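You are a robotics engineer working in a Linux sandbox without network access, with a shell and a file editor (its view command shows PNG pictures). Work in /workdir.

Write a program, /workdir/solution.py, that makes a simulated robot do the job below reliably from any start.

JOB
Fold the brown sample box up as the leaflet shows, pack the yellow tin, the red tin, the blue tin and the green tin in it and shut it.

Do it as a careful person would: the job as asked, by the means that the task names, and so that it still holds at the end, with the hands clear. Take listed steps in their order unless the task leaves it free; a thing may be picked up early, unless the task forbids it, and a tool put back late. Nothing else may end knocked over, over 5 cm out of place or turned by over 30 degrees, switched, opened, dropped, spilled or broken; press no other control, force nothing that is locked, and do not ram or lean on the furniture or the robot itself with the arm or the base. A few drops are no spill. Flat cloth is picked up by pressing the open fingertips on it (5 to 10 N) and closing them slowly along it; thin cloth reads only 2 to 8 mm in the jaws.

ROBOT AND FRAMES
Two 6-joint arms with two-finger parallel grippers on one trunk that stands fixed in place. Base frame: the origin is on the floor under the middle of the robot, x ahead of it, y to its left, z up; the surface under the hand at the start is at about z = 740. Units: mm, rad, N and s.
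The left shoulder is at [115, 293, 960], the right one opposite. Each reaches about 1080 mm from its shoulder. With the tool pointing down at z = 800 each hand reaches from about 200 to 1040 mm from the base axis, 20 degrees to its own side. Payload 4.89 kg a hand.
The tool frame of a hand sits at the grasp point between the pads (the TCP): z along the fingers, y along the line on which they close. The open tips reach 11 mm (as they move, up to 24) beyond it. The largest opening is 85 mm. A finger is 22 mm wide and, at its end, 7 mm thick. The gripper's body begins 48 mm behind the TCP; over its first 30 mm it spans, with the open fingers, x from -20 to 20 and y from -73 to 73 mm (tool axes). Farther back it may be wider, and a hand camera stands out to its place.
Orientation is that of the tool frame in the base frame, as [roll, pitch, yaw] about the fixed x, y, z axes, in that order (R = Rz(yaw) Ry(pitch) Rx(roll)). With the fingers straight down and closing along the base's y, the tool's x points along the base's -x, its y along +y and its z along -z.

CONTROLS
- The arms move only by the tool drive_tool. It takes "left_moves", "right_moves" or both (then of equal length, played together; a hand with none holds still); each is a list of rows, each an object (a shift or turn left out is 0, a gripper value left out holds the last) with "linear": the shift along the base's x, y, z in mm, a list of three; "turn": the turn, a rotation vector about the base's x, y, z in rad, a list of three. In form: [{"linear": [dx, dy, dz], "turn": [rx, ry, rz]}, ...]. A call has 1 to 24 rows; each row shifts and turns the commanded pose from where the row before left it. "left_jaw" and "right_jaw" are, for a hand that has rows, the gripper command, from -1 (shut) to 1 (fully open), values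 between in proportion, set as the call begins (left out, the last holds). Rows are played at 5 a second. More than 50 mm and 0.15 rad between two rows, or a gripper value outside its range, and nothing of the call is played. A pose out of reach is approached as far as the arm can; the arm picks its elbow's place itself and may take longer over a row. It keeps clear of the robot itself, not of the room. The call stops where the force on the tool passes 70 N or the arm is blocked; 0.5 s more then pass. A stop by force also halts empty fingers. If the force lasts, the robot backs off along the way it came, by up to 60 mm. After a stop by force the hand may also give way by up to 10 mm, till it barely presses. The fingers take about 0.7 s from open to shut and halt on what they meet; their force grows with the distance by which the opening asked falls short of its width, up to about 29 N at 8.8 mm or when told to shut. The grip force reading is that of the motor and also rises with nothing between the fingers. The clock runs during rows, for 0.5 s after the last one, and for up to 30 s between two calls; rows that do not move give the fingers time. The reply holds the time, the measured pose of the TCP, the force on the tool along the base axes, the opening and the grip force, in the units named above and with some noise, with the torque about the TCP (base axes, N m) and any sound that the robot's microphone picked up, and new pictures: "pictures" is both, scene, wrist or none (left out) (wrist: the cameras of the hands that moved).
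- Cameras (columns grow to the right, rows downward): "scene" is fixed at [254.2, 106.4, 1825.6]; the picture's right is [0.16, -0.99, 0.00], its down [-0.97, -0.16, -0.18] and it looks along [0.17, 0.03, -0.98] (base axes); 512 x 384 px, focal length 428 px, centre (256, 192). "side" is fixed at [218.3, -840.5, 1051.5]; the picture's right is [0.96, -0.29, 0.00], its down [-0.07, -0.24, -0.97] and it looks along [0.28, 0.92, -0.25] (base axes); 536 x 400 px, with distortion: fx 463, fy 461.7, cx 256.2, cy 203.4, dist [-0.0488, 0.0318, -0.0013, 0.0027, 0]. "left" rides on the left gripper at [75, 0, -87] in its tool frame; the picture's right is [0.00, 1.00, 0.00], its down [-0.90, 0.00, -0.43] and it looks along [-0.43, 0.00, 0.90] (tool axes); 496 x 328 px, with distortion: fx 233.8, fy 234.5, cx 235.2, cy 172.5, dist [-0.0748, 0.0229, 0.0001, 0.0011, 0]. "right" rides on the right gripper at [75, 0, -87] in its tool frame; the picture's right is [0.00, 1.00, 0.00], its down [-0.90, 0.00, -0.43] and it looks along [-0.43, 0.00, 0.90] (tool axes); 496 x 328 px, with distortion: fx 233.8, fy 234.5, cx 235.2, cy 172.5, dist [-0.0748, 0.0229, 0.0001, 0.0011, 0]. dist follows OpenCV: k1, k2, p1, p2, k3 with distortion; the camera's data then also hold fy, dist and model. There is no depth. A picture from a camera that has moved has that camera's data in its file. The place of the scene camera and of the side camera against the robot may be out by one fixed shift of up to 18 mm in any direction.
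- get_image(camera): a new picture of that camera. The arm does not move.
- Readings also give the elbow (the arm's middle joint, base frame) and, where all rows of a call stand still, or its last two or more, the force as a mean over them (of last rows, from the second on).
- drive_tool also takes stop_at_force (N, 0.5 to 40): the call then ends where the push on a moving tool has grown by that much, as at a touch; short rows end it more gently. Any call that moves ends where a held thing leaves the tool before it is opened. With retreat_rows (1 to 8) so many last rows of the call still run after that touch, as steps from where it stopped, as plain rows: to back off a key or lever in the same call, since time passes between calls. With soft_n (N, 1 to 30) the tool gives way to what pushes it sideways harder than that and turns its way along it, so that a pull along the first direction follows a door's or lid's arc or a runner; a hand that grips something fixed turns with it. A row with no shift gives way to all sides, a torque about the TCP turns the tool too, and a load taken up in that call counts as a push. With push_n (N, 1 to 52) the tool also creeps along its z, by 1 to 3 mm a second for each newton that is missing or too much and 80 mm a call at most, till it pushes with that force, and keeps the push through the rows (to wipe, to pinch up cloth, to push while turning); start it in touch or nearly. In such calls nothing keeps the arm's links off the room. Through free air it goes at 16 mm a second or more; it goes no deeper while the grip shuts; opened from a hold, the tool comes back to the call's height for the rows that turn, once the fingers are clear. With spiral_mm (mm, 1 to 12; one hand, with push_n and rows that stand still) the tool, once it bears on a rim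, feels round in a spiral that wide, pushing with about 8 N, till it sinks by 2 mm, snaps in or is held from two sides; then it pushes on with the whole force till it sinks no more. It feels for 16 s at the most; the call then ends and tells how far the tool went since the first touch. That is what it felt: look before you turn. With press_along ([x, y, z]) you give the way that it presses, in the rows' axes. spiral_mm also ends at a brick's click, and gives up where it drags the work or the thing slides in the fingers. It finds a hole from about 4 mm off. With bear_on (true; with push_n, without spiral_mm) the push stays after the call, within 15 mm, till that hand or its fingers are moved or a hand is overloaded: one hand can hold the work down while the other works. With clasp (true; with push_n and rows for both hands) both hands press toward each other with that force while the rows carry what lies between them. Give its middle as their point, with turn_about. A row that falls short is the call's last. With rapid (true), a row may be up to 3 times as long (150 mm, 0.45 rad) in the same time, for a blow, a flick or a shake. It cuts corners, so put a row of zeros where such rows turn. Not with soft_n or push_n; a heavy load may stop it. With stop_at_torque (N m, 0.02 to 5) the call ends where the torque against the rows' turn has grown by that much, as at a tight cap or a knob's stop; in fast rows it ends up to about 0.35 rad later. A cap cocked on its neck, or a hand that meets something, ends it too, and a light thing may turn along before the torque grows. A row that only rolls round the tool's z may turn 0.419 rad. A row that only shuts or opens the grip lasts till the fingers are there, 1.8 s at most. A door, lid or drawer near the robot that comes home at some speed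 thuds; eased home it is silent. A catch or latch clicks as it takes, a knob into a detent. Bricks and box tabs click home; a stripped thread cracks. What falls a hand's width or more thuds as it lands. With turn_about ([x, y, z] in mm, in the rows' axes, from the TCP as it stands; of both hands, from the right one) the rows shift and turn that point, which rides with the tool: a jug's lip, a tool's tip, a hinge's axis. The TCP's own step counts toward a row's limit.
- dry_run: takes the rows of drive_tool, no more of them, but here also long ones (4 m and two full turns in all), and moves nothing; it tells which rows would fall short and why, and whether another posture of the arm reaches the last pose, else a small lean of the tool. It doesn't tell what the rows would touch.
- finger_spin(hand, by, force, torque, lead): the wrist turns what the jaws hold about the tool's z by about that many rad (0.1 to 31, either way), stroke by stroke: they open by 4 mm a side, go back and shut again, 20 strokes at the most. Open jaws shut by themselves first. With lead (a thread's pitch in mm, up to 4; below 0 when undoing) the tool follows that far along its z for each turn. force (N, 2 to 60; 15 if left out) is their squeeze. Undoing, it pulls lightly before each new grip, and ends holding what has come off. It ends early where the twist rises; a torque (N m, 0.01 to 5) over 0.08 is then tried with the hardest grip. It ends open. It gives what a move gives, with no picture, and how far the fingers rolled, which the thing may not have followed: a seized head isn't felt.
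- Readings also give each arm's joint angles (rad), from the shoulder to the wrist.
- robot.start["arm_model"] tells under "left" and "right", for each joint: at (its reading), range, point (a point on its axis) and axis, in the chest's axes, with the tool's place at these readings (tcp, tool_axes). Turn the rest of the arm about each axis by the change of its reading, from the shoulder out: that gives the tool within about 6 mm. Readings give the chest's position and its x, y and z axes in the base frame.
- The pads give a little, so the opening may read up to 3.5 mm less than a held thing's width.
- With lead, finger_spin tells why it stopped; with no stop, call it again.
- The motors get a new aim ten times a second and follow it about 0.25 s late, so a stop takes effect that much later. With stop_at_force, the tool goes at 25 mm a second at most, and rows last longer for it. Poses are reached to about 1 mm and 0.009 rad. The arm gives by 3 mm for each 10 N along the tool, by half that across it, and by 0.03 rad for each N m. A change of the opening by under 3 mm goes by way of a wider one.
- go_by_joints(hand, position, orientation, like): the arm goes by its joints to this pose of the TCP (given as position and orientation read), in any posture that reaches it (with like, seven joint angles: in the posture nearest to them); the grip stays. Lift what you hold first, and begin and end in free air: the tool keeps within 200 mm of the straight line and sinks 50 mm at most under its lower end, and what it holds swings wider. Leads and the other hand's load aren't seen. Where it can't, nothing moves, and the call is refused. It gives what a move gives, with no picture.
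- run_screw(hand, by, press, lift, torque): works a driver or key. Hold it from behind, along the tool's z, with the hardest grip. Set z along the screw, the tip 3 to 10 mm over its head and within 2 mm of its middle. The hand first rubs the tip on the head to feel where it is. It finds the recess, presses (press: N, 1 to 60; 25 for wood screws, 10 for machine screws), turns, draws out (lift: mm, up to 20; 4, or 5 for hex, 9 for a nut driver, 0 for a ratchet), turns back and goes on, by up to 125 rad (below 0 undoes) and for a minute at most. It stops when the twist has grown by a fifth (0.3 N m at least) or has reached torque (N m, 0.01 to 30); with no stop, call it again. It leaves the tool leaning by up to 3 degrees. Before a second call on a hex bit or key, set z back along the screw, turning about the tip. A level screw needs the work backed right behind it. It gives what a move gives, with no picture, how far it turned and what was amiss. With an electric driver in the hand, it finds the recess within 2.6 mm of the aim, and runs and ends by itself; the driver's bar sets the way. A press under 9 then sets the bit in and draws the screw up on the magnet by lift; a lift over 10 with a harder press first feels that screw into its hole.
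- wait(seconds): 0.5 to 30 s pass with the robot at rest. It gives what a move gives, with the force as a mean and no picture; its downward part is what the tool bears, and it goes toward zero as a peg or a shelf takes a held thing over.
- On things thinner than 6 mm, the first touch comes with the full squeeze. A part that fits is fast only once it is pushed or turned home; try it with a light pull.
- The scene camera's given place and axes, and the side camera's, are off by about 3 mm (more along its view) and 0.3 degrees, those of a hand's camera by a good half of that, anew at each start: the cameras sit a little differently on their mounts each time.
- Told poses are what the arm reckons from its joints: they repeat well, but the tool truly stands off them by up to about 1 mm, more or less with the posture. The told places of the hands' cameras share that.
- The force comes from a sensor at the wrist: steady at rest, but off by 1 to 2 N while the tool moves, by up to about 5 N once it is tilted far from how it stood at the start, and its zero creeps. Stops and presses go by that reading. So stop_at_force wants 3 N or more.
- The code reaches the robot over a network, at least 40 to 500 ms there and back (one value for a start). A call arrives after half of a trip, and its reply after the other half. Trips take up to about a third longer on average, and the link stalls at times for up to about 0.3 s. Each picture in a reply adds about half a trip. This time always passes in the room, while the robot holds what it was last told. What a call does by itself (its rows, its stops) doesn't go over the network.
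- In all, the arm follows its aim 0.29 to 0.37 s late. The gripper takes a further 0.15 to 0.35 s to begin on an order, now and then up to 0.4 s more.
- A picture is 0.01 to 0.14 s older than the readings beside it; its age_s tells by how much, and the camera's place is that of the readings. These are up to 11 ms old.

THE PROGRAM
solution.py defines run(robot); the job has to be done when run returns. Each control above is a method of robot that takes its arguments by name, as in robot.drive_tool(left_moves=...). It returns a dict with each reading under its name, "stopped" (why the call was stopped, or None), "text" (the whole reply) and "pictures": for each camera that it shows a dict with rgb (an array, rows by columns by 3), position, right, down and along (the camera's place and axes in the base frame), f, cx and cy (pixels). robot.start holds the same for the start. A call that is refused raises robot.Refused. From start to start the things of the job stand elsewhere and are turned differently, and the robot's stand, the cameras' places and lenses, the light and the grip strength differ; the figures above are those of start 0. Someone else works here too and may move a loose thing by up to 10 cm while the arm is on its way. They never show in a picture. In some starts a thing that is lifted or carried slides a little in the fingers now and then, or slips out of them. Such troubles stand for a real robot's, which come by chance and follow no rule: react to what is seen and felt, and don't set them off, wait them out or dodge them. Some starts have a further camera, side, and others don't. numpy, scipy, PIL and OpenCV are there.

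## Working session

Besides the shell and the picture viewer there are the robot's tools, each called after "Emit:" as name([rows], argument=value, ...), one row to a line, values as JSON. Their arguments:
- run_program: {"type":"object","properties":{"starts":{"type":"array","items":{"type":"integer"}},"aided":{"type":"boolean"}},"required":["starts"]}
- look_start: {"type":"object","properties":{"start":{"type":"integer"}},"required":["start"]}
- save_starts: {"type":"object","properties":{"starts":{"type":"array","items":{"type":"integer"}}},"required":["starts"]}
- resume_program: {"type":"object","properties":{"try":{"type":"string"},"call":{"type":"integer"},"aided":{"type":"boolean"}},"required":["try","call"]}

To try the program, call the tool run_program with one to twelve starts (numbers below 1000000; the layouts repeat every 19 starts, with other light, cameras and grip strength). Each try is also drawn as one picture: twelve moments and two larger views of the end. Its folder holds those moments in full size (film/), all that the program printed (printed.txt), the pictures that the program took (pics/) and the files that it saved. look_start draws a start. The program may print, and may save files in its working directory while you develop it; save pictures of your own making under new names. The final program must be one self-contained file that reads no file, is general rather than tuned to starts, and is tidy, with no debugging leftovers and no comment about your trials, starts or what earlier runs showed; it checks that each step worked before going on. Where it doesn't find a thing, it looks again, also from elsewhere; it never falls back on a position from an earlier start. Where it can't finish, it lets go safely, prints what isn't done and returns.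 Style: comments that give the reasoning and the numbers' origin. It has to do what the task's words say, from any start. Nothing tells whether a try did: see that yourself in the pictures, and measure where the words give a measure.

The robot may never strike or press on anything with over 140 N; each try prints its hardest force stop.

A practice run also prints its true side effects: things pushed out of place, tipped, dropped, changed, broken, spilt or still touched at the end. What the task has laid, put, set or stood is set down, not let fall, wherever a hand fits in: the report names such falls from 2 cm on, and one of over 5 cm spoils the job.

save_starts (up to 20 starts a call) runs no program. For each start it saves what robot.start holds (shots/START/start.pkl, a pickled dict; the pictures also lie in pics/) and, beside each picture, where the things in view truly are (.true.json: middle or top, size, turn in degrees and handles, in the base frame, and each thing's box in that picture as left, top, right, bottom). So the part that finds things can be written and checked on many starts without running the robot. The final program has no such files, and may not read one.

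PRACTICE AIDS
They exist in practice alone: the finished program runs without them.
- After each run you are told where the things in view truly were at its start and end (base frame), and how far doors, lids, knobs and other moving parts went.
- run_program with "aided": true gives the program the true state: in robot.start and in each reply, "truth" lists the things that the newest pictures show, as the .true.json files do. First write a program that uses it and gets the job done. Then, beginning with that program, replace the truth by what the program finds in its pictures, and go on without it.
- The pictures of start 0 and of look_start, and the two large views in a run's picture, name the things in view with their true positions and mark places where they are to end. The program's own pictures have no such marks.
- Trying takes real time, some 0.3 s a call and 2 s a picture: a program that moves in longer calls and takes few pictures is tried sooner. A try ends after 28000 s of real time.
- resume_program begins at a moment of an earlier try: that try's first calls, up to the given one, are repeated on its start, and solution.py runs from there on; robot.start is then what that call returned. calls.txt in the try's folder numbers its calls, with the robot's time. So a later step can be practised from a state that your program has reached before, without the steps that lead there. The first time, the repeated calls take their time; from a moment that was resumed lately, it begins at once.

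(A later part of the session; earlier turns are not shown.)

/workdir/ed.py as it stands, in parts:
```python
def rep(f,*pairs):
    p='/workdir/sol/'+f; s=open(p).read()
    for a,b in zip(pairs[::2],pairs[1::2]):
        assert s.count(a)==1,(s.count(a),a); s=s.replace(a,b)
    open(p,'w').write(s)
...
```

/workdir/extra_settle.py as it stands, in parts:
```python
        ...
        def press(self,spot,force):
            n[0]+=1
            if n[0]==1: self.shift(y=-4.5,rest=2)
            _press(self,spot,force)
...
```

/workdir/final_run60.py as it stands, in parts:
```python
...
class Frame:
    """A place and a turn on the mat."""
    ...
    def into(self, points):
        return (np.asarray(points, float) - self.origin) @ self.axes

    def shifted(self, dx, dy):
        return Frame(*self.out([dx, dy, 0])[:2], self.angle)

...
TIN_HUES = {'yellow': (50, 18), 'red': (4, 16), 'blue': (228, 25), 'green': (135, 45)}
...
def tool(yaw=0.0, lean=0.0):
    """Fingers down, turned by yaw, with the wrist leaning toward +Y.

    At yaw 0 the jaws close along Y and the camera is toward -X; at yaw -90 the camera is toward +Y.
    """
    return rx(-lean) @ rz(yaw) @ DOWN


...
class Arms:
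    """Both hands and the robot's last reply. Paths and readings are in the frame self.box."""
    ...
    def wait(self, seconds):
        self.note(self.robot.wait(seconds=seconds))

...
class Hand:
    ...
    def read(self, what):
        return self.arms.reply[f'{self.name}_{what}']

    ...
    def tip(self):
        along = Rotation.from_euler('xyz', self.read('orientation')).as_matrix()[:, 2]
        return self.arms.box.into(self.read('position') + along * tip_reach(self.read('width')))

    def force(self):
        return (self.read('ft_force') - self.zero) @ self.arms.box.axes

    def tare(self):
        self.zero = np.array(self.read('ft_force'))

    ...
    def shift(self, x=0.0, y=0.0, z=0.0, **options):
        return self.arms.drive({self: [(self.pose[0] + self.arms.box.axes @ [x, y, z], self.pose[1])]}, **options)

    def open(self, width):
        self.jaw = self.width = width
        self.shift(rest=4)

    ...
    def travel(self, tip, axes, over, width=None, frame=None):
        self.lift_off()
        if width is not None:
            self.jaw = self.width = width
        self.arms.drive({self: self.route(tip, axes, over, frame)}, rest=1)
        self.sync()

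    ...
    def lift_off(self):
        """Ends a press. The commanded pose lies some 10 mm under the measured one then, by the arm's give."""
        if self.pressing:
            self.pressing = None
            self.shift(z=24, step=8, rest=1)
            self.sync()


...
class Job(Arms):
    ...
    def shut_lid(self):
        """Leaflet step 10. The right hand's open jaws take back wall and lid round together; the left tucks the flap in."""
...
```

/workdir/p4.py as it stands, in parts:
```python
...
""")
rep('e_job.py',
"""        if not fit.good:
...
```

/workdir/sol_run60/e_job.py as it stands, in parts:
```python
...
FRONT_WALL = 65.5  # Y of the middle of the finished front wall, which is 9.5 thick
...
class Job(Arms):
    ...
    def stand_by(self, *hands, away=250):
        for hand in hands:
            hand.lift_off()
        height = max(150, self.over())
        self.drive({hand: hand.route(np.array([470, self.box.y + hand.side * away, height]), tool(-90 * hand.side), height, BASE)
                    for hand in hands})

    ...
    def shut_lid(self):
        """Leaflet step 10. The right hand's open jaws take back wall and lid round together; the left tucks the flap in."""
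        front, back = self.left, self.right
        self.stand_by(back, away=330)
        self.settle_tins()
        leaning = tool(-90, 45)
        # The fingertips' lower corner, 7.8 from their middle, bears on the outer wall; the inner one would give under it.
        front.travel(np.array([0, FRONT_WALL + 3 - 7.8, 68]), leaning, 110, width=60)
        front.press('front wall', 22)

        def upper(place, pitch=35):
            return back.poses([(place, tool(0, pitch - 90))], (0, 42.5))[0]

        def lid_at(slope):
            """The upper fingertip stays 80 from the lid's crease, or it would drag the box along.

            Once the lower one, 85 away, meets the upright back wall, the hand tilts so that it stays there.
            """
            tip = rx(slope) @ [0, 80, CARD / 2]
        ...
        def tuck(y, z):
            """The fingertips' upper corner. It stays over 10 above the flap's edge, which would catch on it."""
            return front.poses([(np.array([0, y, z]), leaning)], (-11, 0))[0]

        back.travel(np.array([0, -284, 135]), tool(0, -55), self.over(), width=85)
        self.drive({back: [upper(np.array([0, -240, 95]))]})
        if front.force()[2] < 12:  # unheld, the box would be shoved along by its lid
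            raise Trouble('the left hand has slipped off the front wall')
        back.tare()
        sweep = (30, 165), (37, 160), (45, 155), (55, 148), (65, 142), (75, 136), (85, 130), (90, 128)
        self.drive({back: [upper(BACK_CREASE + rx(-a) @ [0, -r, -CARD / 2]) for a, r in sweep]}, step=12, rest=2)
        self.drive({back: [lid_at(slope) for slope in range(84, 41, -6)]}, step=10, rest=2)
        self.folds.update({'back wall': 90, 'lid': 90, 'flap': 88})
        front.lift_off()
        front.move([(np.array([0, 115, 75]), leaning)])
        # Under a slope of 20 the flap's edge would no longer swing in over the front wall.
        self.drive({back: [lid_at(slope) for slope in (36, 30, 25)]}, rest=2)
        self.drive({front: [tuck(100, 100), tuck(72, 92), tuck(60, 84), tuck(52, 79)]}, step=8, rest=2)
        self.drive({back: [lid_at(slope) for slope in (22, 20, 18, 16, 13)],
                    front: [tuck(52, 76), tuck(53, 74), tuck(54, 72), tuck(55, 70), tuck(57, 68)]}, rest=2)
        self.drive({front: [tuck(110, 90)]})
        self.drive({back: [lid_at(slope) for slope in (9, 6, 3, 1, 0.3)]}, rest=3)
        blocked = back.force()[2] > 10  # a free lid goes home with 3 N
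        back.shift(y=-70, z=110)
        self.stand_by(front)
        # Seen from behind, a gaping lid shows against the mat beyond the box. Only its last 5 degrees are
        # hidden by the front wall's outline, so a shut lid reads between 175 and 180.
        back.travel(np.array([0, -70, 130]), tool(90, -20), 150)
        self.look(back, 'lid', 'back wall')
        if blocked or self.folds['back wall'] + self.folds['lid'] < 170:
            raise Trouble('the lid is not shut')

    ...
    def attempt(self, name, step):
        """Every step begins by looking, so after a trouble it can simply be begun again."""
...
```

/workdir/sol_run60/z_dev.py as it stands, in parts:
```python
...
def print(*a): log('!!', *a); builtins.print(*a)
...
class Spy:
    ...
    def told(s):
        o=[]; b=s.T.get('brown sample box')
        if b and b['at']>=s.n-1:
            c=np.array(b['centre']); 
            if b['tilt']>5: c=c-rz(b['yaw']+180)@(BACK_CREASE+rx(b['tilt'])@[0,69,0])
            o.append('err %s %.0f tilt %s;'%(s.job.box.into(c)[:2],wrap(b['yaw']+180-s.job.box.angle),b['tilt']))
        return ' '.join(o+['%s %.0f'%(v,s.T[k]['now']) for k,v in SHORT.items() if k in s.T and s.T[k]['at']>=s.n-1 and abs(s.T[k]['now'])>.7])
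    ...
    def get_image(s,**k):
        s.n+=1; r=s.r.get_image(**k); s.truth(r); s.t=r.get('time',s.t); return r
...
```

View /workdir/v/a.png

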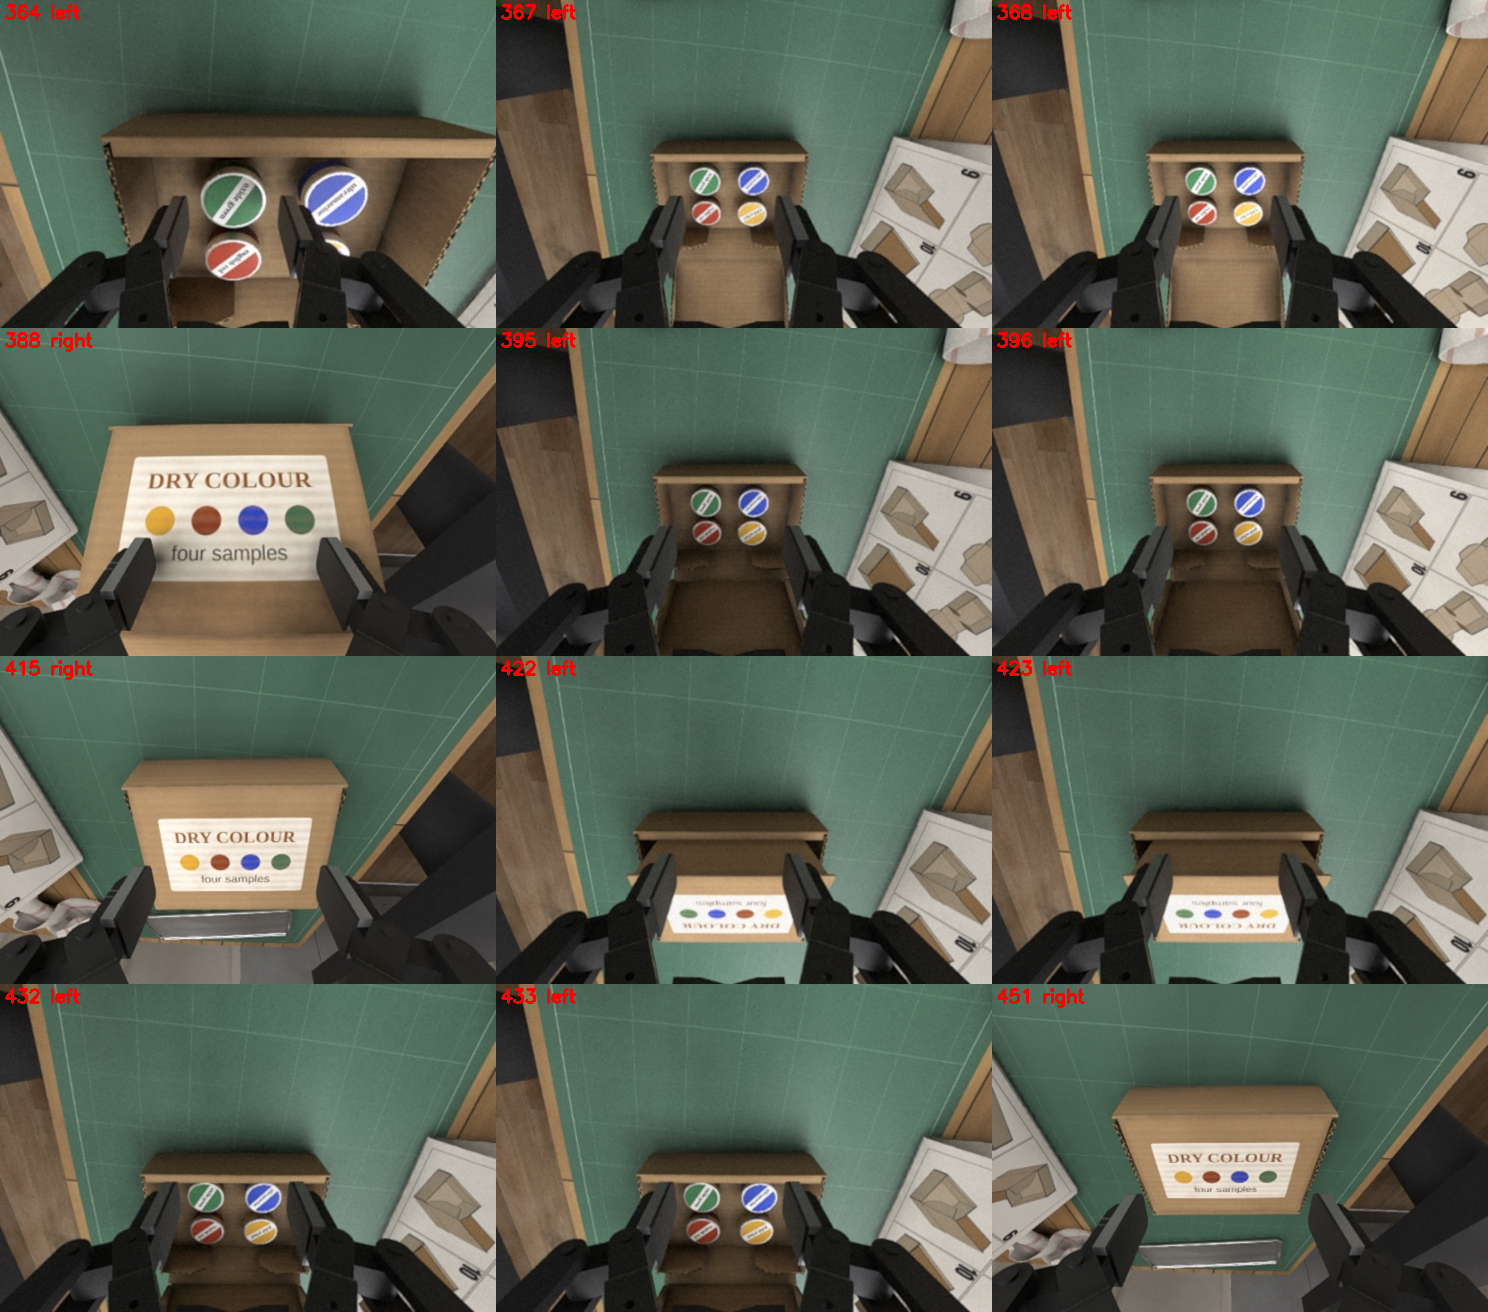

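```bash
cd /workdir; cat > extra.py <<'E'
_drive=Arms.drive
def drive(self,*a,**k):
    r=_drive(self,*a,**k); fn=[f.function for f in inspect.stack(0)]
    if 'shut_lid' in fn and not any(f in fn for f in('look','travel','stand_by','touch')) and self.folds['lid']>80:
        sp=self.robot
        for c in('side','left'): sp.get_image(camera=c)
        log('    A #%d'%sp.n,' '.join('%s %.1f'%(v,sp.T[k]['now']) for k,v in SHORT.items() if k in sp.T and sp.T[k]['at']>=sp.n-1 and v in('BW','Lid','Fl','WT','w+','w-')),sp.told()[:32])
    return r
Arms.drive=drive
def run(robot):
    sp=Spy(robot); job=Job(sp); sp.job=job
    job.box=Frame(490,-146,6)
    job.mounts={'left': [1.95, -0.19, -0.69], 'right': [0.06, -1.19, 4.58]}
    job.folds.update({'front wall':90,'wall top':88,'inner wall':92,'back wall':33,'flap':60})
    for s in(1,-1): job.folds.update({('side',s):90,('front ear',s):90,('back ear',s):86,('wing',s):97})
    job.packed=set(TIN_HUES); job.left.jaw=job.left.width=50; job.right.jaw=job.right.width=30
    try: job.shut_lid()
    except Exception: print(traceback.format_exc()[-100:])
    builtins.print(''.join(l[:150].rstrip()+'\n' for l in open('log.txt') if not any(w in l for w in('travel:','stand_by:','close','tins #'))))
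E
./mk dev
```

```text
1476 solution.py
```

Emit:
resume_program(try="060_start236", call=364, aided=true)

```text
start 236: the program ran to its end; ended at 888 s after 41 calls; force stops 0; side effects: none; picture: runs/061_start236/film.png
truly, at the start (base frame, mm): brown sample box middle [425.0, -185.0, 741.0], turned 176.0 degrees; yellow tin middle [393.0, 136.0, 754.0], turned -98.0 degrees; brown sample box inside top [425.0, -186.0, 743.0], turned 176.0 degrees; red tin middle [458.0, 166.0, 754.0], turned -84.0 degrees; blue tin middle [528.0, 165.0, 754.0], turned -70.0 degrees; green tin middle [593.0, 195.0, 754.0], turned -56.0 degrees; brown sample box left front ear middle [542.0, -97.0, 741.0], turned to -0.0 degrees (shut 90.0, open 0.0); brown sample box left side middle [536.0, -192.0, 741.0], turned to 0.0 degrees (shut 90.0, open 0.0); sample tray middle [493.0, 165.0, 744.0], turned -78.0 degrees; brown sample box front wall middle [432.0, -92.0, 741.0], turned to -0.0 degrees (shut 90.0, open 0.0); brown sample box wall top middle [433.0, -64.0, 741.0], turned to -0.0 degrees (shut 90.0, open 0.0); brown sample box left back ear middle [529.0, -285.0, 741.0], turned to 0.0 degrees (shut 90.0, open 0.0); brown sample box inner wall middle [435.0, -37.0, 741.0], turned to 0.0 degrees (shut 90.0, open 0.0); sample box leaflet middle [793.0, -244.0, 873.0], turned -88.0 degrees; brown sample box back wall middle [419.0, -278.0, 741.0], turned to -0.0 degrees (shut 90.0, open 0.0); brown sample box right front ear middle [321.0, -83.0, 741.0], turned to -0.0 degrees (shut 90.0, open 0.0)
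truly, at the end (base frame, mm): brown sample box middle [484.0, -135.0, 741.0], turned -174.0 degrees; brown sample box lid middle [485.0, -142.0, 791.0], turned to 91.7 degrees (shut 90.0, open 0.0); brown sample box back wall middle [492.0, -205.0, 766.0], turned to 87.3 degrees (shut 90.0, open 0.0); brown sample box right lid wing middle [405.0, -148.0, 773.0], turned to 97.3 degrees (shut 90.0, open 0.0); brown sample box left lid wing middle [564.0, -130.0, 773.0], turned to 97.3 degrees (shut 90.0, open 0.0); brown sample box right side middle [398.0, -145.0, 766.0], turned to 89.1 degrees (shut 90.0, open 0.0); brown sample box left side middle [571.0, -125.0, 766.0], turned to 89.2 degrees (shut 90.0, open 0.0); brown sample box wall top middle [477.0, -69.0, 790.0], turned to 87.4 degrees (shut 90.0, open 0.0); brown sample box lid flap middle [478.0, -78.0, 772.0], turned to 87.8 degrees (shut 90.0, open 0.0); sample tray middle [493.0, 165.0, 744.0], turned -78.0 degrees; brown sample box inner wall middle [477.0, -73.0, 766.0], turned to 91.7 degrees (shut 90.0, open 0.0); brown sample box front wall middle [477.0, -66.0, 766.0], turned to 89.4 degrees (shut 90.0, open 0.0); sample box leaflet middle [793.0, -244.0, 873.0], turned -88.0 degrees; checked towel middle [776.0, 143.0, 760.0], its own corners [[819.0, 24.0, 741.0], [868.0, 79.0, 741.0], [669.0, 241.0, 743.0], [787.0, 135.0, 785.0]], 22% lying open
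truly, parts that move: brown sample box left front ear turns from 90 (shut) to 0 (open) degrees: -0 at the start, -14.8 to 161.1 on the way, 89.6 at the end; brown sample box left side turns from 90 (shut) to 0 (open) degrees: 0 at the start, 0 to 141.6 on the way, 89.2 at the end; brown sample box front wall turns from 90 (shut) to 0 (open) degrees: -0 at the start, -0.1 to 90.6 on the way, 89.4 at the end; brown sample box wall top turns from 90 (shut) to 0 (open) degrees: -0 at the start, -0 to 98.6 on the way, 87.4 at the end; brown sample box left back ear turns from 90 (shut) to 0 (open) degrees: 0 at the start, -14.7 to 158.4 on the way, 89.4 at the end; brown sample box inner wall turns from 90 (shut) to 0 (open) degrees: 0 at the start, 0 to 108.6 on the way, 91.7 at the end; brown sample box back wall turns from 90 (shut) to 0 (open) degrees: -0 at the start, -0.7 to 90.8 on the way, 87.3 at the end; brown sample box right front ear turns from 90 (shut) to 0 (open) degrees: -0 at the start, -13.6 to 161.2 on the way, 89.6 at the end
  L #3 left (482.2 -135.4 6.0) gap 13.2 n112 1.00   | T err [ 1.6 -1.8] 0 tilt 0; S+ 89 S- 89 fe+ 90 fe- 90 FW 89 WT 88 IW 91 Lid -1 w- 98 Fl 61
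#6 t840 touch:580/press |l [-0.1 60.7 57. ] F[0 0 1] w60.5 touch
#7 t843 press:587/shut_lid |l [ 0.3 61.8 51.2] F[-1  4 10] w60.7
#9 t850 shut_lid:1297/_run_code |r [   0.  -264.2   60.8] F[ 0  0 -5] w84.9 o[ 0  8 22]
#10 t855 shut_lid:1302/_run_code |r [ -0.2 -94.9  94.2] F[-1 -1  0] w84.9 o[-1  8 21]
#11 t858 shut_lid:1303/_run_code |r [  0.2 -44.6  76.2] F[ -1 -11   6] w85.6 o[-1  8 21]
#12 t859 lift_off:594/shut_lid |l [-0.6 61.3 56.6] F[1 1 3] w59.6 left-tool
#13 t861 lift_off:594/shut_lid |l [ 0.3 62.  74.3] F[ 0  0 -1] w59.6
    A #15 WT 87.4 BW 90.7 Lid 47.1 Fl 61.0 err [ 2.6 -1.9] 0 tilt 0; fe+ 90
    A #17 WT 87.4 BW 90.7 Lid 47.1 Fl 61.0 err [ 2.6 -1.9] 0 tilt 0; fe+ 90
#18 t863 shut_lid:1306/_run_code |l [  0.3 114.3  74.7] F[ 0 -1  0] w59.6
    A #20 WT 87.4 BW 90.6 Lid 47.0 w+ 97.9 w- 98.0 Fl 61.0 err [ 2.6 -1.9] 0 tilt 0; FW 89
#21 t866 shut_lid:1308/_run_code |r [  0.8 -35.7  65.5] F[ 0 -1  3] w85.1
    A #23 WT 87.4 BW 90.6 Lid 62.7 w+ 97.9 w- 98.0 Fl 60.9 err [1.9 1.2] 0 tilt 0; FW 89 WT
#24 t870 shut_lid:1309/_run_code |l [ 0.3 60.1 71.2] F[0 3 1] w59.6
    A #26 WT 87.4 BW 86.7 Lid 68.0 Fl 98.3 err [ 2.7 -0.9] 0 tilt 0; fe+ 90
#27 t873 shut_lid:1310/_run_code |l [ 0.5 64.  60.7] F[0 0 0] w59.6 |r [  0.2 -32.8  55.5] F[ 1 -2  5] w85.1
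    A #29 WT 87.4 BW 86.3 Lid 79.8 Fl 92.8 err [1.8 0.2] 0 tilt 0; fe+ 90 f
#30 t875 shut_lid:1312/_run_code |l [  0.1 117.3  82.1] F[0 0 0] w59.6
    A #32 WT 87.4 BW 86.1 Lid 80.1 w+ 97.9 w- 98.0 Fl 92.6 err [1.8 0.2] 0 tilt 0; FW 89 WT
#33 t878 shut_lid:1313/_run_code |r [  0.3 -31.7  40.9] F[0 0 5] w85.1
    A #35 WT 87.4 BW 87.3 Lid 91.7 w+ 97.3 w- 97.3 Fl 87.8 err [1.8 0.2] 0 tilt 0; S- 89 FW
#36 t880 shut_lid:1315/_run_code |r [   0.1 -101.1  150.9] F[ 0 -1  3] w84.9
    A #38 WT 87.4 BW 87.3 Lid 91.7 Fl 87.8 err [1.8 0.2] 0 tilt 0; fe+ 90 f
  L #41 right (482.9 -133.3 6.5) gap 3.5 n239 1.00   Lid=90~0 BW=89~0 | T err [ 0.9 -1.8] -0 tilt 0; S+ 89 S- 89 WT 87 be+ 89 be- 89 BW 87 Lid 92 w+ 9
```

```bash
cd /workdir; python - <<'E'
from ed import rep
rep('e_job.py',"""        # The fingertips' lower corner, 7.8 from their middle, bears on the outer wall; the inner one would give under it.
        front.travel(np.array([0, FRONT_WALL + 3 - 7.8, 68]), leaning, 110, width=60)
""","""        # The fingers' flat ends, 22 wide, bear on the front wall's outer edge. Leaning by 30 degrees they keep the
        # gripper clear of the flap, and friction (0.5) still keeps them from wedging the box away.
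        front.travel(np.array([0, FRONT_WALL + 1.5, 62]), tool(-90, 30), 110, width=60)
""")
E
cat > extra.py <<'E'
def run(robot):
    sp=Spy(robot); job=Job(sp); sp.job=job
    is235=abs(robot.start['time']-785.8)<10
    job.box=Frame(470,-159,5) if is235 else Frame(484,-135,6)
    job.mounts={'left': [0.55, -2.83, -0.86], 'right': [1.03, -1.45, 4.42]} if is235 else {'left': [1.95, -0.19, -0.69], 'right': [0.06, -1.19, 4.58]}
    job.folds.update({'front wall':90,'wall top':88,'inner wall':92,'back wall':33,'flap':60})
    for s in(1,-1): job.folds.update({('side',s):90,('front ear',s):90,('back ear',s):86,('wing',s):97})
    job.packed=set(TIN_HUES); job.left.jaw=job.left.width=50; job.right.jaw=job.right.width=30
    h=job.left
    def true():
        sp.get_image(camera='side'); b=sp.T['brown sample box']; return Frame(*b['centre'][:2],b['yaw']+180)
    try:
        job.stand_by(job.right,away=330)
        for d in SWEEP:
            job.box=true(); b0=job.box
            h.travel(np.array([0,FRONT_WALL+1.5+d,62]),tool(-90,30),75,width=60)
            h.press('w',22); t0=h.tip(); f0=h.force(); job.wait(2); b=true()
            log('>> d %.1f: tip %s F %s -> tip %s F %s w %.1f moved %s tilt %s WT %s'%(d,t0,f0.round(),h.tip(),h.force().round(),h.read('width'),b0.into(b.origin)[:2],sp.T['brown sample box']['tilt'],sp.T['wall top']['now']))
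            h.lift_off()
        n0=sp.n
        _s=Job.settle_tins
        def st(self):
            _s(self); self.box=true().shifted(0,ERR)
        Job.settle_tins=st
        log('>> err',ERR)
        job.shut_lid()
    except Exception: print(traceback.format_exc()[-100:])
    builtins.print(''.join(l[:150].rstrip()+'\n' for l in open('log.txt') if l.startswith('>>') or ('shut_lid' in l or 'L #' in l) and not any(w in l for w in('travel:','stand_by:','close','tins #'))))
SWEEP=(0,4,8,-4,-8); ERR=4
E
./mk dev
```

```text
1487 solution.py
```

Emit:
resume_program(try="060_start236", call=364, aided=true)

```text
start 236: the program ran to its end; ended at 863 s after 20 calls; force stops 0; side effects: sample box front is still touched; sample box roll is still touched; picture: runs/062_start236/film.png
truly, at the start (base frame, mm): brown sample box middle [425.0, -185.0, 741.0], turned 176.0 degrees; yellow tin middle [393.0, 136.0, 754.0], turned -98.0 degrees; brown sample box inside top [425.0, -186.0, 743.0], turned 176.0 degrees; red tin middle [458.0, 166.0, 754.0], turned -84.0 degrees; blue tin middle [528.0, 165.0, 754.0], turned -70.0 degrees; green tin middle [593.0, 195.0, 754.0], turned -56.0 degrees; brown sample box left front ear middle [542.0, -97.0, 741.0], turned to -0.0 degrees (shut 90.0, open 0.0); brown sample box left side middle [536.0, -192.0, 741.0], turned to 0.0 degrees (shut 90.0, open 0.0); sample tray middle [493.0, 165.0, 744.0], turned -78.0 degrees; brown sample box front wall middle [432.0, -92.0, 741.0], turned to -0.0 degrees (shut 90.0, open 0.0); brown sample box wall top middle [433.0, -64.0, 741.0], turned to -0.0 degrees (shut 90.0, open 0.0); brown sample box left back ear middle [529.0, -285.0, 741.0], turned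 to 0.0 degrees (shut 90.0, open 0.0); brown sample box inner wall middle [435.0, -37.0, 741.0], turned to 0.0 degrees (shut 90.0, open 0.0); sample box leaflet middle [793.0, -244.0, 873.0], turned -88.0 degrees; brown sample box back wall middle [419.0, -278.0, 741.0], turned to -0.0 degrees (shut 90.0, open 0.0); brown sample box right front ear middle [321.0, -83.0, 741.0], turned to -0.0 degrees (shut 90.0, open 0.0)
truly, at the end (base frame, mm): brown sample box middle [485.0, -139.0, 741.0], turned -174.0 degrees; yellow tin middle [519.0, -165.0, 753.0], turned -142.0 degrees; brown sample box inside top [486.0, -141.0, 743.0], turned -174.0 degrees; red tin middle [456.0, -170.0, 753.0], turned -129.0 degrees; blue tin middle [514.0, -114.0, 753.0], turned -126.0 degrees; green tin middle [451.0, -121.0, 753.0], turned -117.0 degrees; brown sample box wall top middle [479.0, -74.0, 790.0], turned to 87.7 degrees (shut 90.0, open 0.0); brown sample box front wall middle [478.0, -70.0, 766.0], turned to 89.4 degrees (shut 90.0, open 0.0); brown sample box inner wall middle [479.0, -77.0, 766.0], turned to 91.4 degrees (shut 90.0, open 0.0); brown sample box right side middle [399.0, -148.0, 766.0], turned to 89.2 degrees (shut 90.0, open 0.0); brown sample box left side middle [572.0, -131.0, 766.0], turned to 89.4 degrees (shut 90.0, open 0.0); brown sample box lid flap middle [506.0, -346.0, 866.0], turned to 61.0 degrees (shut 90.0, open 0.0); brown sample box right back ear middle [432.0, -211.0, 766.0], turned to 88.8 degrees (shut 90.0, open 0.0); brown sample box left back ear middle [551.0, -199.0, 766.0], turned to 88.7 degrees (shut 90.0, open 0.0); brown sample box back wall middle [494.0, -227.0, 756.0], turned to 37.3 degrees (shut 90.0, open 0.0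); brown sample box right lid wing middle [421.0, -297.0, 825.0], turned to 98.0 degrees (shut 90.0, open 0.0)
truly, parts that move: brown sample box left front ear turns from 90 (shut) to 0 (open) degrees: -0 at the start, -0 to -0 on the way, -0 at the end; brown sample box left side turns from 90 (shut) to 0 (open) degrees: 0 at the start, 0 to 89.4 on the way, 89.4 at the end; brown sample box front wall turns from 90 (shut) to 0 (open) degrees: -0 at the start, -0 to 90.5 on the way, 89.4 at the end; brown sample box wall top turns from 90 (shut) to 0 (open) degrees: -0 at the start, -0 to 87.7 on the way, 87.7 at the end; brown sample box left back ear turns from 90 (shut) to 0 (open) degrees: 0 at the start, 0 to 88.7 on the way, 88.7 at the end; brown sample box inner wall turns from 90 (shut) to 0 (open) degrees: 0 at the start, 0 to 91.4 on the way, 91.4 at the end; brown sample box back wall turns from 90 (shut) to 0 (open) degrees: -0 at the start, -0 to 37.3 on the way, 37.3 at the end; brown sample box right front ear turns from 90 (shut) to 0 (open) degrees: -0 at the start, -0 to -0 on the way, -0 at the end
self.name} hand does not feel the {what}')
<run_path>.Trouble: the left hand does not feel the card

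>> d 0.0: tip [ 0.9 66.9 50.7] F [ 0.  1. 19.] -> tip [ 0.9 66.9 50.7] F [-0.  1. 19.] w 62.1 moved [-0.1 -1. ] tilt 0 WT 87.7
>> d 4.0: tip [ 0.2 71.8 46.8] F [-1.  2. 14.] -> tip [ 0.2 71.7 46.5] F [-3.  1. 20.] w 62.3 moved [-0.1 -1. ] tilt 0 WT 87.7
```

```bash
cd /workdir; sed -i 's/FRONT_WALL + 1.5, 62\]/FRONT_WALL, 60]/' sol/e_job.py; sed -i 's/FRONT_WALL+1.5+d,62/FRONT_WALL+d,60/; s/^SWEEP=.*/SWEEP=(7,-4,-8); ERR=4/' extra.py; ./mk dev
```

```text
1487 solution.py
```

Emit:
resume_program(try="060_start236", call=364, aided=true)

```text
start 236: the program ran to its end; ended at 916 s after 47 calls; force stops 0; side effects: none; picture: runs/063_start236/film.png
truly, at the start (base frame, mm): brown sample box middle [425.0, -185.0, 741.0], turned 176.0 degrees; yellow tin middle [393.0, 136.0, 754.0], turned -98.0 degrees; brown sample box inside top [425.0, -186.0, 743.0], turned 176.0 degrees; red tin middle [458.0, 166.0, 754.0], turned -84.0 degrees; blue tin middle [528.0, 165.0, 754.0], turned -70.0 degrees; green tin middle [593.0, 195.0, 754.0], turned -56.0 degrees; brown sample box left front ear middle [542.0, -97.0, 741.0], turned to -0.0 degrees (shut 90.0, open 0.0); brown sample box left side middle [536.0, -192.0, 741.0], turned to 0.0 degrees (shut 90.0, open 0.0); sample tray middle [493.0, 165.0, 744.0], turned -78.0 degrees; brown sample box front wall middle [432.0, -92.0, 741.0], turned to -0.0 degrees (shut 90.0, open 0.0); brown sample box wall top middle [433.0, -64.0, 741.0], turned to -0.0 degrees (shut 90.0, open 0.0); brown sample box left back ear middle [529.0, -285.0, 741.0], turned to 0.0 degrees (shut 90.0, open 0.0); brown sample box inner wall middle [435.0, -37.0, 741.0], turned to 0.0 degrees (shut 90.0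, open 0.0); sample box leaflet middle [793.0, -244.0, 873.0], turned -88.0 degrees; brown sample box back wall middle [419.0, -278.0, 741.0], turned to -0.0 degrees (shut 90.0, open 0.0); brown sample box right front ear middle [321.0, -83.0, 741.0], turned to -0.0 degrees (shut 90.0, open 0.0)
truly, at the end (base frame, mm): brown sample box middle [484.0, -132.0, 741.0], turned -174.0 degrees; yellow tin middle [518.0, -158.0, 753.0], turned -142.0 degrees; brown sample box inside top [484.0, -134.0, 743.0], turned -174.0 degrees; red tin middle [454.0, -164.0, 753.0], turned -129.0 degrees; blue tin middle [512.0, -107.0, 753.0], turned -126.0 degrees; green tin middle [449.0, -114.0, 753.0], turned -117.0 degrees; brown sample box lid middle [484.0, -140.0, 790.0], turned to 91.8 degrees (shut 90.0, open 0.0); brown sample box back wall middle [491.0, -202.0, 766.0], turned to 87.3 degrees (shut 90.0, open 0.0); brown sample box left back ear middle [550.0, -192.0, 766.0], turned to 89.4 degrees (shut 90.0, open 0.0); brown sample box right back ear middle [431.0, -204.0, 766.0], turned to 89.4 degrees (shut 90.0, open 0.0); brown sample box left lid wing middle [563.0, -128.0, 773.0], turned to 97.3 degrees (shut 90.0, open 0.0); brown sample box right lid wing middle [405.0, -145.0, 773.0], turned to 97.3 degrees (shut 90.0, open 0.0); brown sample box left side middle [570.0, -123.0, 766.0], turned to 89.3 degrees (shut 90.0, open 0.0); brown sample box right side middle [397.0, -142.0, 766.0], turned to 89.2 degrees (shut 90.0, open 0.0); brown sample box wall top middle [477.0, -67.0, 790.0], turned to 87.7 degrees (shut 90.0, open 0.0); brown sample box lid flap middle [478.0, -75.0, 772.0], turned to 87.7 degrees (shut 90.0, open 0.0)
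truly, parts that move: brown sample box left front ear turns from 90 (shut) to 0 (open) degrees: -0 at the start, -0 to -0 on the way, -0 at the end; brown sample box left side turns from 90 (shut) to 0 (open) degrees: 0 at the start, 0 to 89.4 on the way, 89.3 at the end; brown sample box front wall turns from 90 (shut) to 0 (open) degrees: -0 at the start, -0 to 90.5 on the way, 89.4 at the end; brown sample box wall top turns from 90 (shut) to 0 (open) degrees: -0 at the start, -0 to 87.8 on the way, 87.7 at the end; brown sample box left back ear turns from 90 (shut) to 0 (open) degrees: 0 at the start, 0 to 90.3 on the way, 89.4 at the end; brown sample box inner wall turns from 90 (shut) to 0 (open) degrees: 0 at the start, 0 to 91.4 on the way, 91.4 at the end; brown sample box back wall turns from 90 (shut) to 0 (open) degrees: -0 at the start, -0 to 90.5 on the way, 87.3 at the end; brown sample box right front ear turns from 90 (shut) to 0 (open) degrees: -0 at the start, -0 to -0 on the way, -0 at the end
>> d 7.0: tip [ 0.4 72.5 47.4] F [-1.  1. 21.] -> tip [ 0.4 72.4 47.4] F [-0.  1. 21.] w 61.2 moved [-0.1 -1. ] tilt 0 WT 87.7
>> d -4.0: tip [ 0.5 60.9 54.6] F [-2.  1. 21.] -> tip [ 0.5 60.9 54.6] F [-1.  1. 21.] w 61.2 moved [0. 0.] tilt 0 WT 87.7
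>> d -8.0: tip [ 0.3 56.7 55.9] F [-2.  0. 20.] -> tip [ 0.4 56.6 55.9] F [-1.  0. 20.] w 60.7 moved [0. 0.] tilt 0 WT 87.7
>> err 4
  L #26 left (482.4 -136.3 5.9) gap 3.5 n128 1.00   | T err [ 2.4 -2. ] 0 tilt 0; S+ 89 S- 89 FW 89 WT 88 IW 91 be+ 89 be- 89 Lid -1 w- 98 Fl 61
#31 t878 press:587/shut_lid |l [ 0.8 65.7 49.8] F[-1  0 19] w60.7
#33 t884 shut_lid:1298/_run_code |r [   0.1 -264.1   60.4] F[ 0  0 -4] w84.9 o[-2  2 20]
#34 t889 shut_lid:1303/_run_code |r [ -0.5 -95.3  94.7] F[ 0 -1  0] w85.1 o[-2  2 20]
#35 t892 shut_lid:1304/_run_code |r [  0.1 -42.5  74.5] F[-1 -5  2] w85.1 o[-1  2 20]
#36 t893 lift_off:594/shut_lid |l [-0.4 65.5 54.7] F[0 0 0] w59.1 left-tool
#37 t895 lift_off:594/shut_lid |l [ 0.9 65.7 74.5] F[-1 -1 -1] w59.1
#38 t896 shut_lid:1307/_run_code |l [  0.1 114.7  74.7] F[-1 -1 -1] w59.1
#39 t898 shut_lid:1309/_run_code |r [  0.3 -35.1  63.9] F[ 1 -1  3] w85.1
#40 t902 shut_lid:1310/_run_code |l [-0.2 60.2 70.6] F[0 3 0] w59.6
#41 t904 shut_lid:1311/_run_code |l [-0.  64.4 59.6] F[-1  0 -1] w59.1 |r [  0.4 -32.   55.7] F[ 0 -3  6] w85.6
#42 t905 shut_lid:1313/_run_code |l [ -0.1 117.   81.3] F[ 0 -1 -2] w59.1
#43 t908 shut_lid:1314/_run_code |r [  0.3 -30.5  40.1] F[0 0 5] w85.1
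#44 t909 shut_lid:1316/_run_code |r [  -0.4 -100.3  149.4] F[0 0 3] w84.9
  L #47 right (482.5 -130.9 6.1) gap 4.0 n239 1.00   Lid=90~0 BW=88~0 | T err [ 1.4 -1.3] -0 tilt 0; S+ 89 S- 89 WT 88 be+ 89 be- 89 BW 87 Lid 92 w+ 9
```

```bash
cd /workdir; sed -i 's/^SWEEP=.*/SWEEP=(); ERR=-4/' extra.py; ./mk dev
```

```text
1487 solution.py
```

Emit:
resume_program(try="060_start236", call=364, aided=true)

```text
start 236: the program ran to its end; ended at 880 s after 25 calls; force stops 0; side effects: none; picture: runs/064_start236/film.png
truly, at the start (base frame, mm): brown sample box middle [425.0, -185.0, 741.0], turned 176.0 degrees; yellow tin middle [393.0, 136.0, 754.0], turned -98.0 degrees; brown sample box inside top [425.0, -186.0, 743.0], turned 176.0 degrees; red tin middle [458.0, 166.0, 754.0], turned -84.0 degrees; blue tin middle [528.0, 165.0, 754.0], turned -70.0 degrees; green tin middle [593.0, 195.0, 754.0], turned -56.0 degrees; brown sample box left front ear middle [542.0, -97.0, 741.0], turned to -0.0 degrees (shut 90.0, open 0.0); brown sample box left side middle [536.0, -192.0, 741.0], turned to 0.0 degrees (shut 90.0, open 0.0); sample tray middle [493.0, 165.0, 744.0], turned -78.0 degrees; brown sample box front wall middle [432.0, -92.0, 741.0], turned to -0.0 degrees (shut 90.0, open 0.0); brown sample box wall top middle [433.0, -64.0, 741.0], turned to -0.0 degrees (shut 90.0, open 0.0); brown sample box left back ear middle [529.0, -285.0, 741.0], turned to 0.0 degrees (shut 90.0, open 0.0); brown sample box inner wall middle [435.0, -37.0, 741.0], turned to 0.0 degrees (shut 90.0, open 0.0); sample box leaflet middle [793.0, -244.0, 873.0], turned -88.0 degrees; brown sample box back wall middle [419.0, -278.0, 741.0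], turned to -0.0 degrees (shut 90.0, open 0.0); brown sample box right front ear middle [321.0, -83.0, 741.0], turned to -0.0 degrees (shut 90.0, open 0.0)
truly, at the end (base frame, mm): brown sample box middle [485.0, -138.0, 741.0], turned -174.0 degrees; yellow tin middle [519.0, -163.0, 753.0], turned -141.0 degrees; brown sample box inside top [485.0, -139.0, 743.0], turned -174.0 degrees; red tin middle [456.0, -169.0, 753.0], turned -129.0 degrees; blue tin middle [513.0, -111.0, 753.0], turned -125.0 degrees; green tin middle [450.0, -118.0, 753.0], turned -116.0 degrees; brown sample box lid middle [486.0, -145.0, 791.0], turned to 91.3 degrees (shut 90.0, open 0.0); brown sample box back wall middle [493.0, -207.0, 766.0], turned to 87.3 degrees (shut 90.0, open 0.0); brown sample box right back ear middle [433.0, -210.0, 766.0], turned to 89.4 degrees (shut 90.0, open 0.0); brown sample box left back ear middle [552.0, -197.0, 766.0], turned to 89.4 degrees (shut 90.0, open 0.0); brown sample box right lid wing middle [406.0, -150.0, 773.0], turned to 97.6 degrees (shut 90.0, open 0.0); brown sample box left lid wing middle [564.0, -133.0, 773.0], turned to 97.6 degrees (shut 90.0, open 0.0); brown sample box right side middle [398.0, -147.0, 766.0], turned to 89.2 degrees (shut 90.0, open 0.0); brown sample box left side middle [571.0, -128.0, 766.0], turned to 89.4 degrees (shut 90.0, open 0.0); brown sample box wall top middle [477.0, -72.0, 790.0], turned to 87.7 degrees (shut 90.0, open 0.0); brown sample box lid flap middle [478.0, -80.0, 773.0], turned to 88.1 degrees (shut 90.0, open 0.0)
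truly, parts that move: brown sample box left front ear turns from 90 (shut) to 0 (open) degrees: -0 at the start, -0 to -0 on the way, -0 at the end; brown sample box left side turns from 90 (shut) to 0 (open) degrees: 0 at the start, 0 to 89.4 on the way, 89.4 at the end; brown sample box front wall turns from 90 (shut) to 0 (open) degrees: -0 at the start, -0 to 90.5 on the way, 89.4 at the end; brown sample box wall top turns from 90 (shut) to 0 (open) degrees: -0 at the start, -0 to 87.7 on the way, 87.7 at the end; brown sample box left back ear turns from 90 (shut) to 0 (open) degrees: 0 at the start, 0 to 90.1 on the way, 89.4 at the end; brown sample box inner wall turns from 90 (shut) to 0 (open) degrees: 0 at the start, 0 to 91.4 on the way, 91.4 at the end; brown sample box back wall turns from 90 (shut) to 0 (open) degrees: -0 at the start, -0 to 90.5 on the way, 87.3 at the end; brown sample box right front ear turns from 90 (shut) to 0 (open) degrees: -0 at the start, -0 to -0 on the way, -0 at the end
>> err -4
  L #4 left (482.4 -135.4 5.9) gap 2.0 n109 0.98   | T err [ 1.4 -1.7] 0 tilt 0; S+ 89 S- 89 FW 89 WT 88 IW 91 be+ 89 be- 89 Lid -1 w- 98 Fl 61
#9 t843 press:587/shut_lid |l [ 0.2 65.4 54.3] F[-2  1 20] w62.1
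#11 t849 shut_lid:1298/_run_code |r [  -0.2 -264.3   60.4] F[ 0  0 -5] w85.1 o[-3  1 21]
#12 t854 shut_lid:1303/_run_code |r [ -0.7 -95.7  95.1] F[ 0 -1  0] w85.1 o[-2  1 21]
#13 t857 shut_lid:1304/_run_code |r [ -0.1 -41.1  75.1] F[ 1 -2  1] w85.1 o[-3  2 20]
#14 t858 lift_off:594/shut_lid |l [ 0.3 65.  55. ] F[0 0 2] w59.1 left-tool
#15 t860 lift_off:594/shut_lid |l [ 0.1 64.8 77.3] F[ 0 -1 -1] w59.1
#16 t861 shut_lid:1307/_run_code |l [  0. 115.  75.] F[ 0 -1  0] w59.1
#17 t863 shut_lid:1309/_run_code |r [  0.5 -34.8  65. ] F[ 0 -1  3] w85.1
#18 t866 shut_lid:1310/_run_code |l [ 0.5 59.8 70.9] F[ 1  2 -1] w59.6
#19 t868 shut_lid:1311/_run_code |l [-0.1 65.2 59.7] F[-1  2 -1] w59.6 |r [  0.1 -32.4  56.1] F[ 1 -2  6] w86.0
#20 t870 shut_lid:1313/_run_code |l [  0.2 117.4  82.3] F[ 0 -1 -1] w59.1
#21 t872 shut_lid:1314/_run_code |r [  0.4 -30.5  40.9] F[1 0 5] w85.1
#22 t873 shut_lid:1316/_run_code |r [  -0. -100.  150.] F[0 0 3] w85.1
  L #25 right (483.7 -135.8 6.5) gap 6.6 n327 1.00   Lid=89~0 BW=88~0 | T err [ 1.1 -2.3] -1 tilt 0; S+ 89 S- 89 WT 88 be+ 89 be- 89 BW 87 Lid 91 w+ 9
```

```bash
cd /workdir; python - <<'E'
from ed import rep
rep('e_job.py',"""        back.tare()
""","")
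rep('e_job.py',"""        blocked = back.force()[2] > 10  # a free lid goes home with 3 N
        back.shift(y=-70, z=110)
""","""        closing = back.force()[2]
        back.shift(y=-70, z=110, rest=2)
        blocked = closing - back.force()[2] > 9  # a free lid goes home with 3 N
""")
rep('e_job.py',"""        leaning = tool(-90, 45)
        # The fingers' flat""","""        # The fingers' flat""")
rep('e_job.py',"""        front.press('front wall', 22)
""","""        front.press('front wall', 22)
        leaning = tool(-90, 45)
""")
E
cat > extra.py <<'E'
_drive=Arms.drive; skipped=[]
def drive(self,paths,*a,**k):
    if inspect.stack(0)[1].function=='shut_lid' and k.get('rest')==3 and not skipped:
        skipped.append(1); return _drive(self,{h:p[:1] for h,p in paths.items()},*a,**k)
    return _drive(self,paths,*a,**k)
Arms.drive=drive
def run(robot):
    sp=Spy(robot); job=Job(sp); sp.job=job
    is235=abs(robot.start['time']-785.8)<10
    job.box=Frame(470,-159,5) if is235 else Frame(484,-135,6)
    job.mounts={'left': [0.55, -2.83, -0.86], 'right': [1.03, -1.45, 4.42]} if is235 else {'left': [1.95, -0.19, -0.69], 'right': [0.06, -1.19, 4.58]}
    job.folds.update({'front wall':90,'wall top':88,'inner wall':92,'back wall':33,'flap':60})
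    for s in(1,-1): job.folds.update({('side',s):90,('front ear',s):90,('back ear',s):86,('wing',s):97})
    job.packed=set(TIN_HUES); job.left.jaw=job.left.width=50; job.right.jaw=job.right.width=30
    try: job.attempt('shut',job.shut_lid)
    except Exception: print(traceback.format_exc()[-300:])
    builtins.print(''.join(l[:160].rstrip()+'\n' for l in open('log.txt') if not any(w in l for w in('stand_by:','close','tins #','let_go'))))
E
./mk dev; sed -n '/def shut_lid/,/the lid is not shut/p' sol/e_job.py
```

```text
1475 solution.py
    def shut_lid(self):
        """Leaflet step 10. The right hand's open jaws take back wall and lid round together; the left tucks the flap in."""
        front, back = self.left, self.right
        self.stand_by(back, away=330)
        self.settle_tins()
        # The fingers' flat ends, 22 wide, bear on the front wall's outer edge. Leaning by 30 degrees they keep the
        # gripper clear of the flap, and friction (0.5) still keeps them from wedging the box away.
        front.travel(np.array([0, FRONT_WALL, 60]), tool(-90, 30), 110, width=60)
        front.press('front wall', 22)
        leaning = tool(-90, 45)

        def upper(place, pitch=35):
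            return back.poses([(place, tool(0, pitch - 90))], (0, 42.5))[0]

        def lid_at(slope):
            """The upper fingertip stays 80 from the lid's crease, or it would drag the box along.

            Once the lower one, 85 away, meets the upright back wall, the hand tilts so that it stays there.
            """
            tip = rx(slope) @ [0, 80, CARD / 2]
            return upper(BACK_CREASE + 48 * UP + tip, max(35, np.degrees(np.arcsin((tip[1] + 1.8) / 85))))

        def tuck(y, z):
            """The fingertips' upper corner. It stays over 10 above the flap's edge, which would catch on it."""
            return front.poses([(np.array([0, y, z]), leaning)], (-11, 0))[0]

        back.travel(np.array([0, -284, 135]), tool(0, -55), self.over(), width=85)
        self.drive({back: [upper(np.array([0, -240, 95]))]})
        if front.force()[2] < 12:  # unheld, the box would be shoved along by its lid
            raise Trouble('the left hand has slipped off the front wall')
        sweep = (30, 165), (37, 160), (45, 155), (55, 148), (65, 142), (75, 136), (85, 130), (90, 128)
        self.drive({back: [upper(BACK_CREASE + rx(-a) @ [0, -r, -CARD / 2]) for a, r in sweep]}, step=12, rest=2)
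        self.drive({back: [lid_at(slope) for slope in range(84, 41, -6)]}, step=10, rest=2)
        self.folds.update({'back wall': 90, 'lid': 90, 'flap': 88})
        front.lift_off()
        front.move([(np.array([0, 115, 75]), leaning)])
        # Under a slope of 20 the flap's edge would no longer swing in over the front wall.
        self.drive({back: [lid_at(slope) for slope in (36, 30, 25)]}, rest=2)
        self.drive({front: [tuck(100, 100), tuck(72, 92), tuck(60, 84), tuck(52, 79)]}, step=8, rest=2)
        self.drive({back: [lid_at(slope) for slope in (22, 20, 18, 16, 13)],
                    front: [tuck(52, 76), tuck(53, 74), tuck(54, 72), tuck(55, 70), tuck(57, 68)]}, rest=2)
        self.drive({front: [tuck(110, 90)]})
        self.drive({back: [lid_at(slope) for slope in (9, 6, 3, 1, 0.3)]}, rest=3)
        closing = back.force()[2]
        back.shift(y=-70, z=110, rest=2)
        blocked = closing - back.force()[2] > 9  # a free lid goes home with 3 N
        self.stand_by(front)
        # Seen from behind, a gaping lid shows against the mat beyond the box. Only its last 5 degrees are
        # hidden by the front wall's outline, so a shut lid reads between 175 and 180.
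        back.travel(np.array([0, -70, 130]), tool(90, -20), 150)
        self.look(back, 'lid', 'back wall')
        if blocked or self.folds['back wall'] + self.folds['lid'] < 170:
            raise Trouble('the lid is not shut')
```

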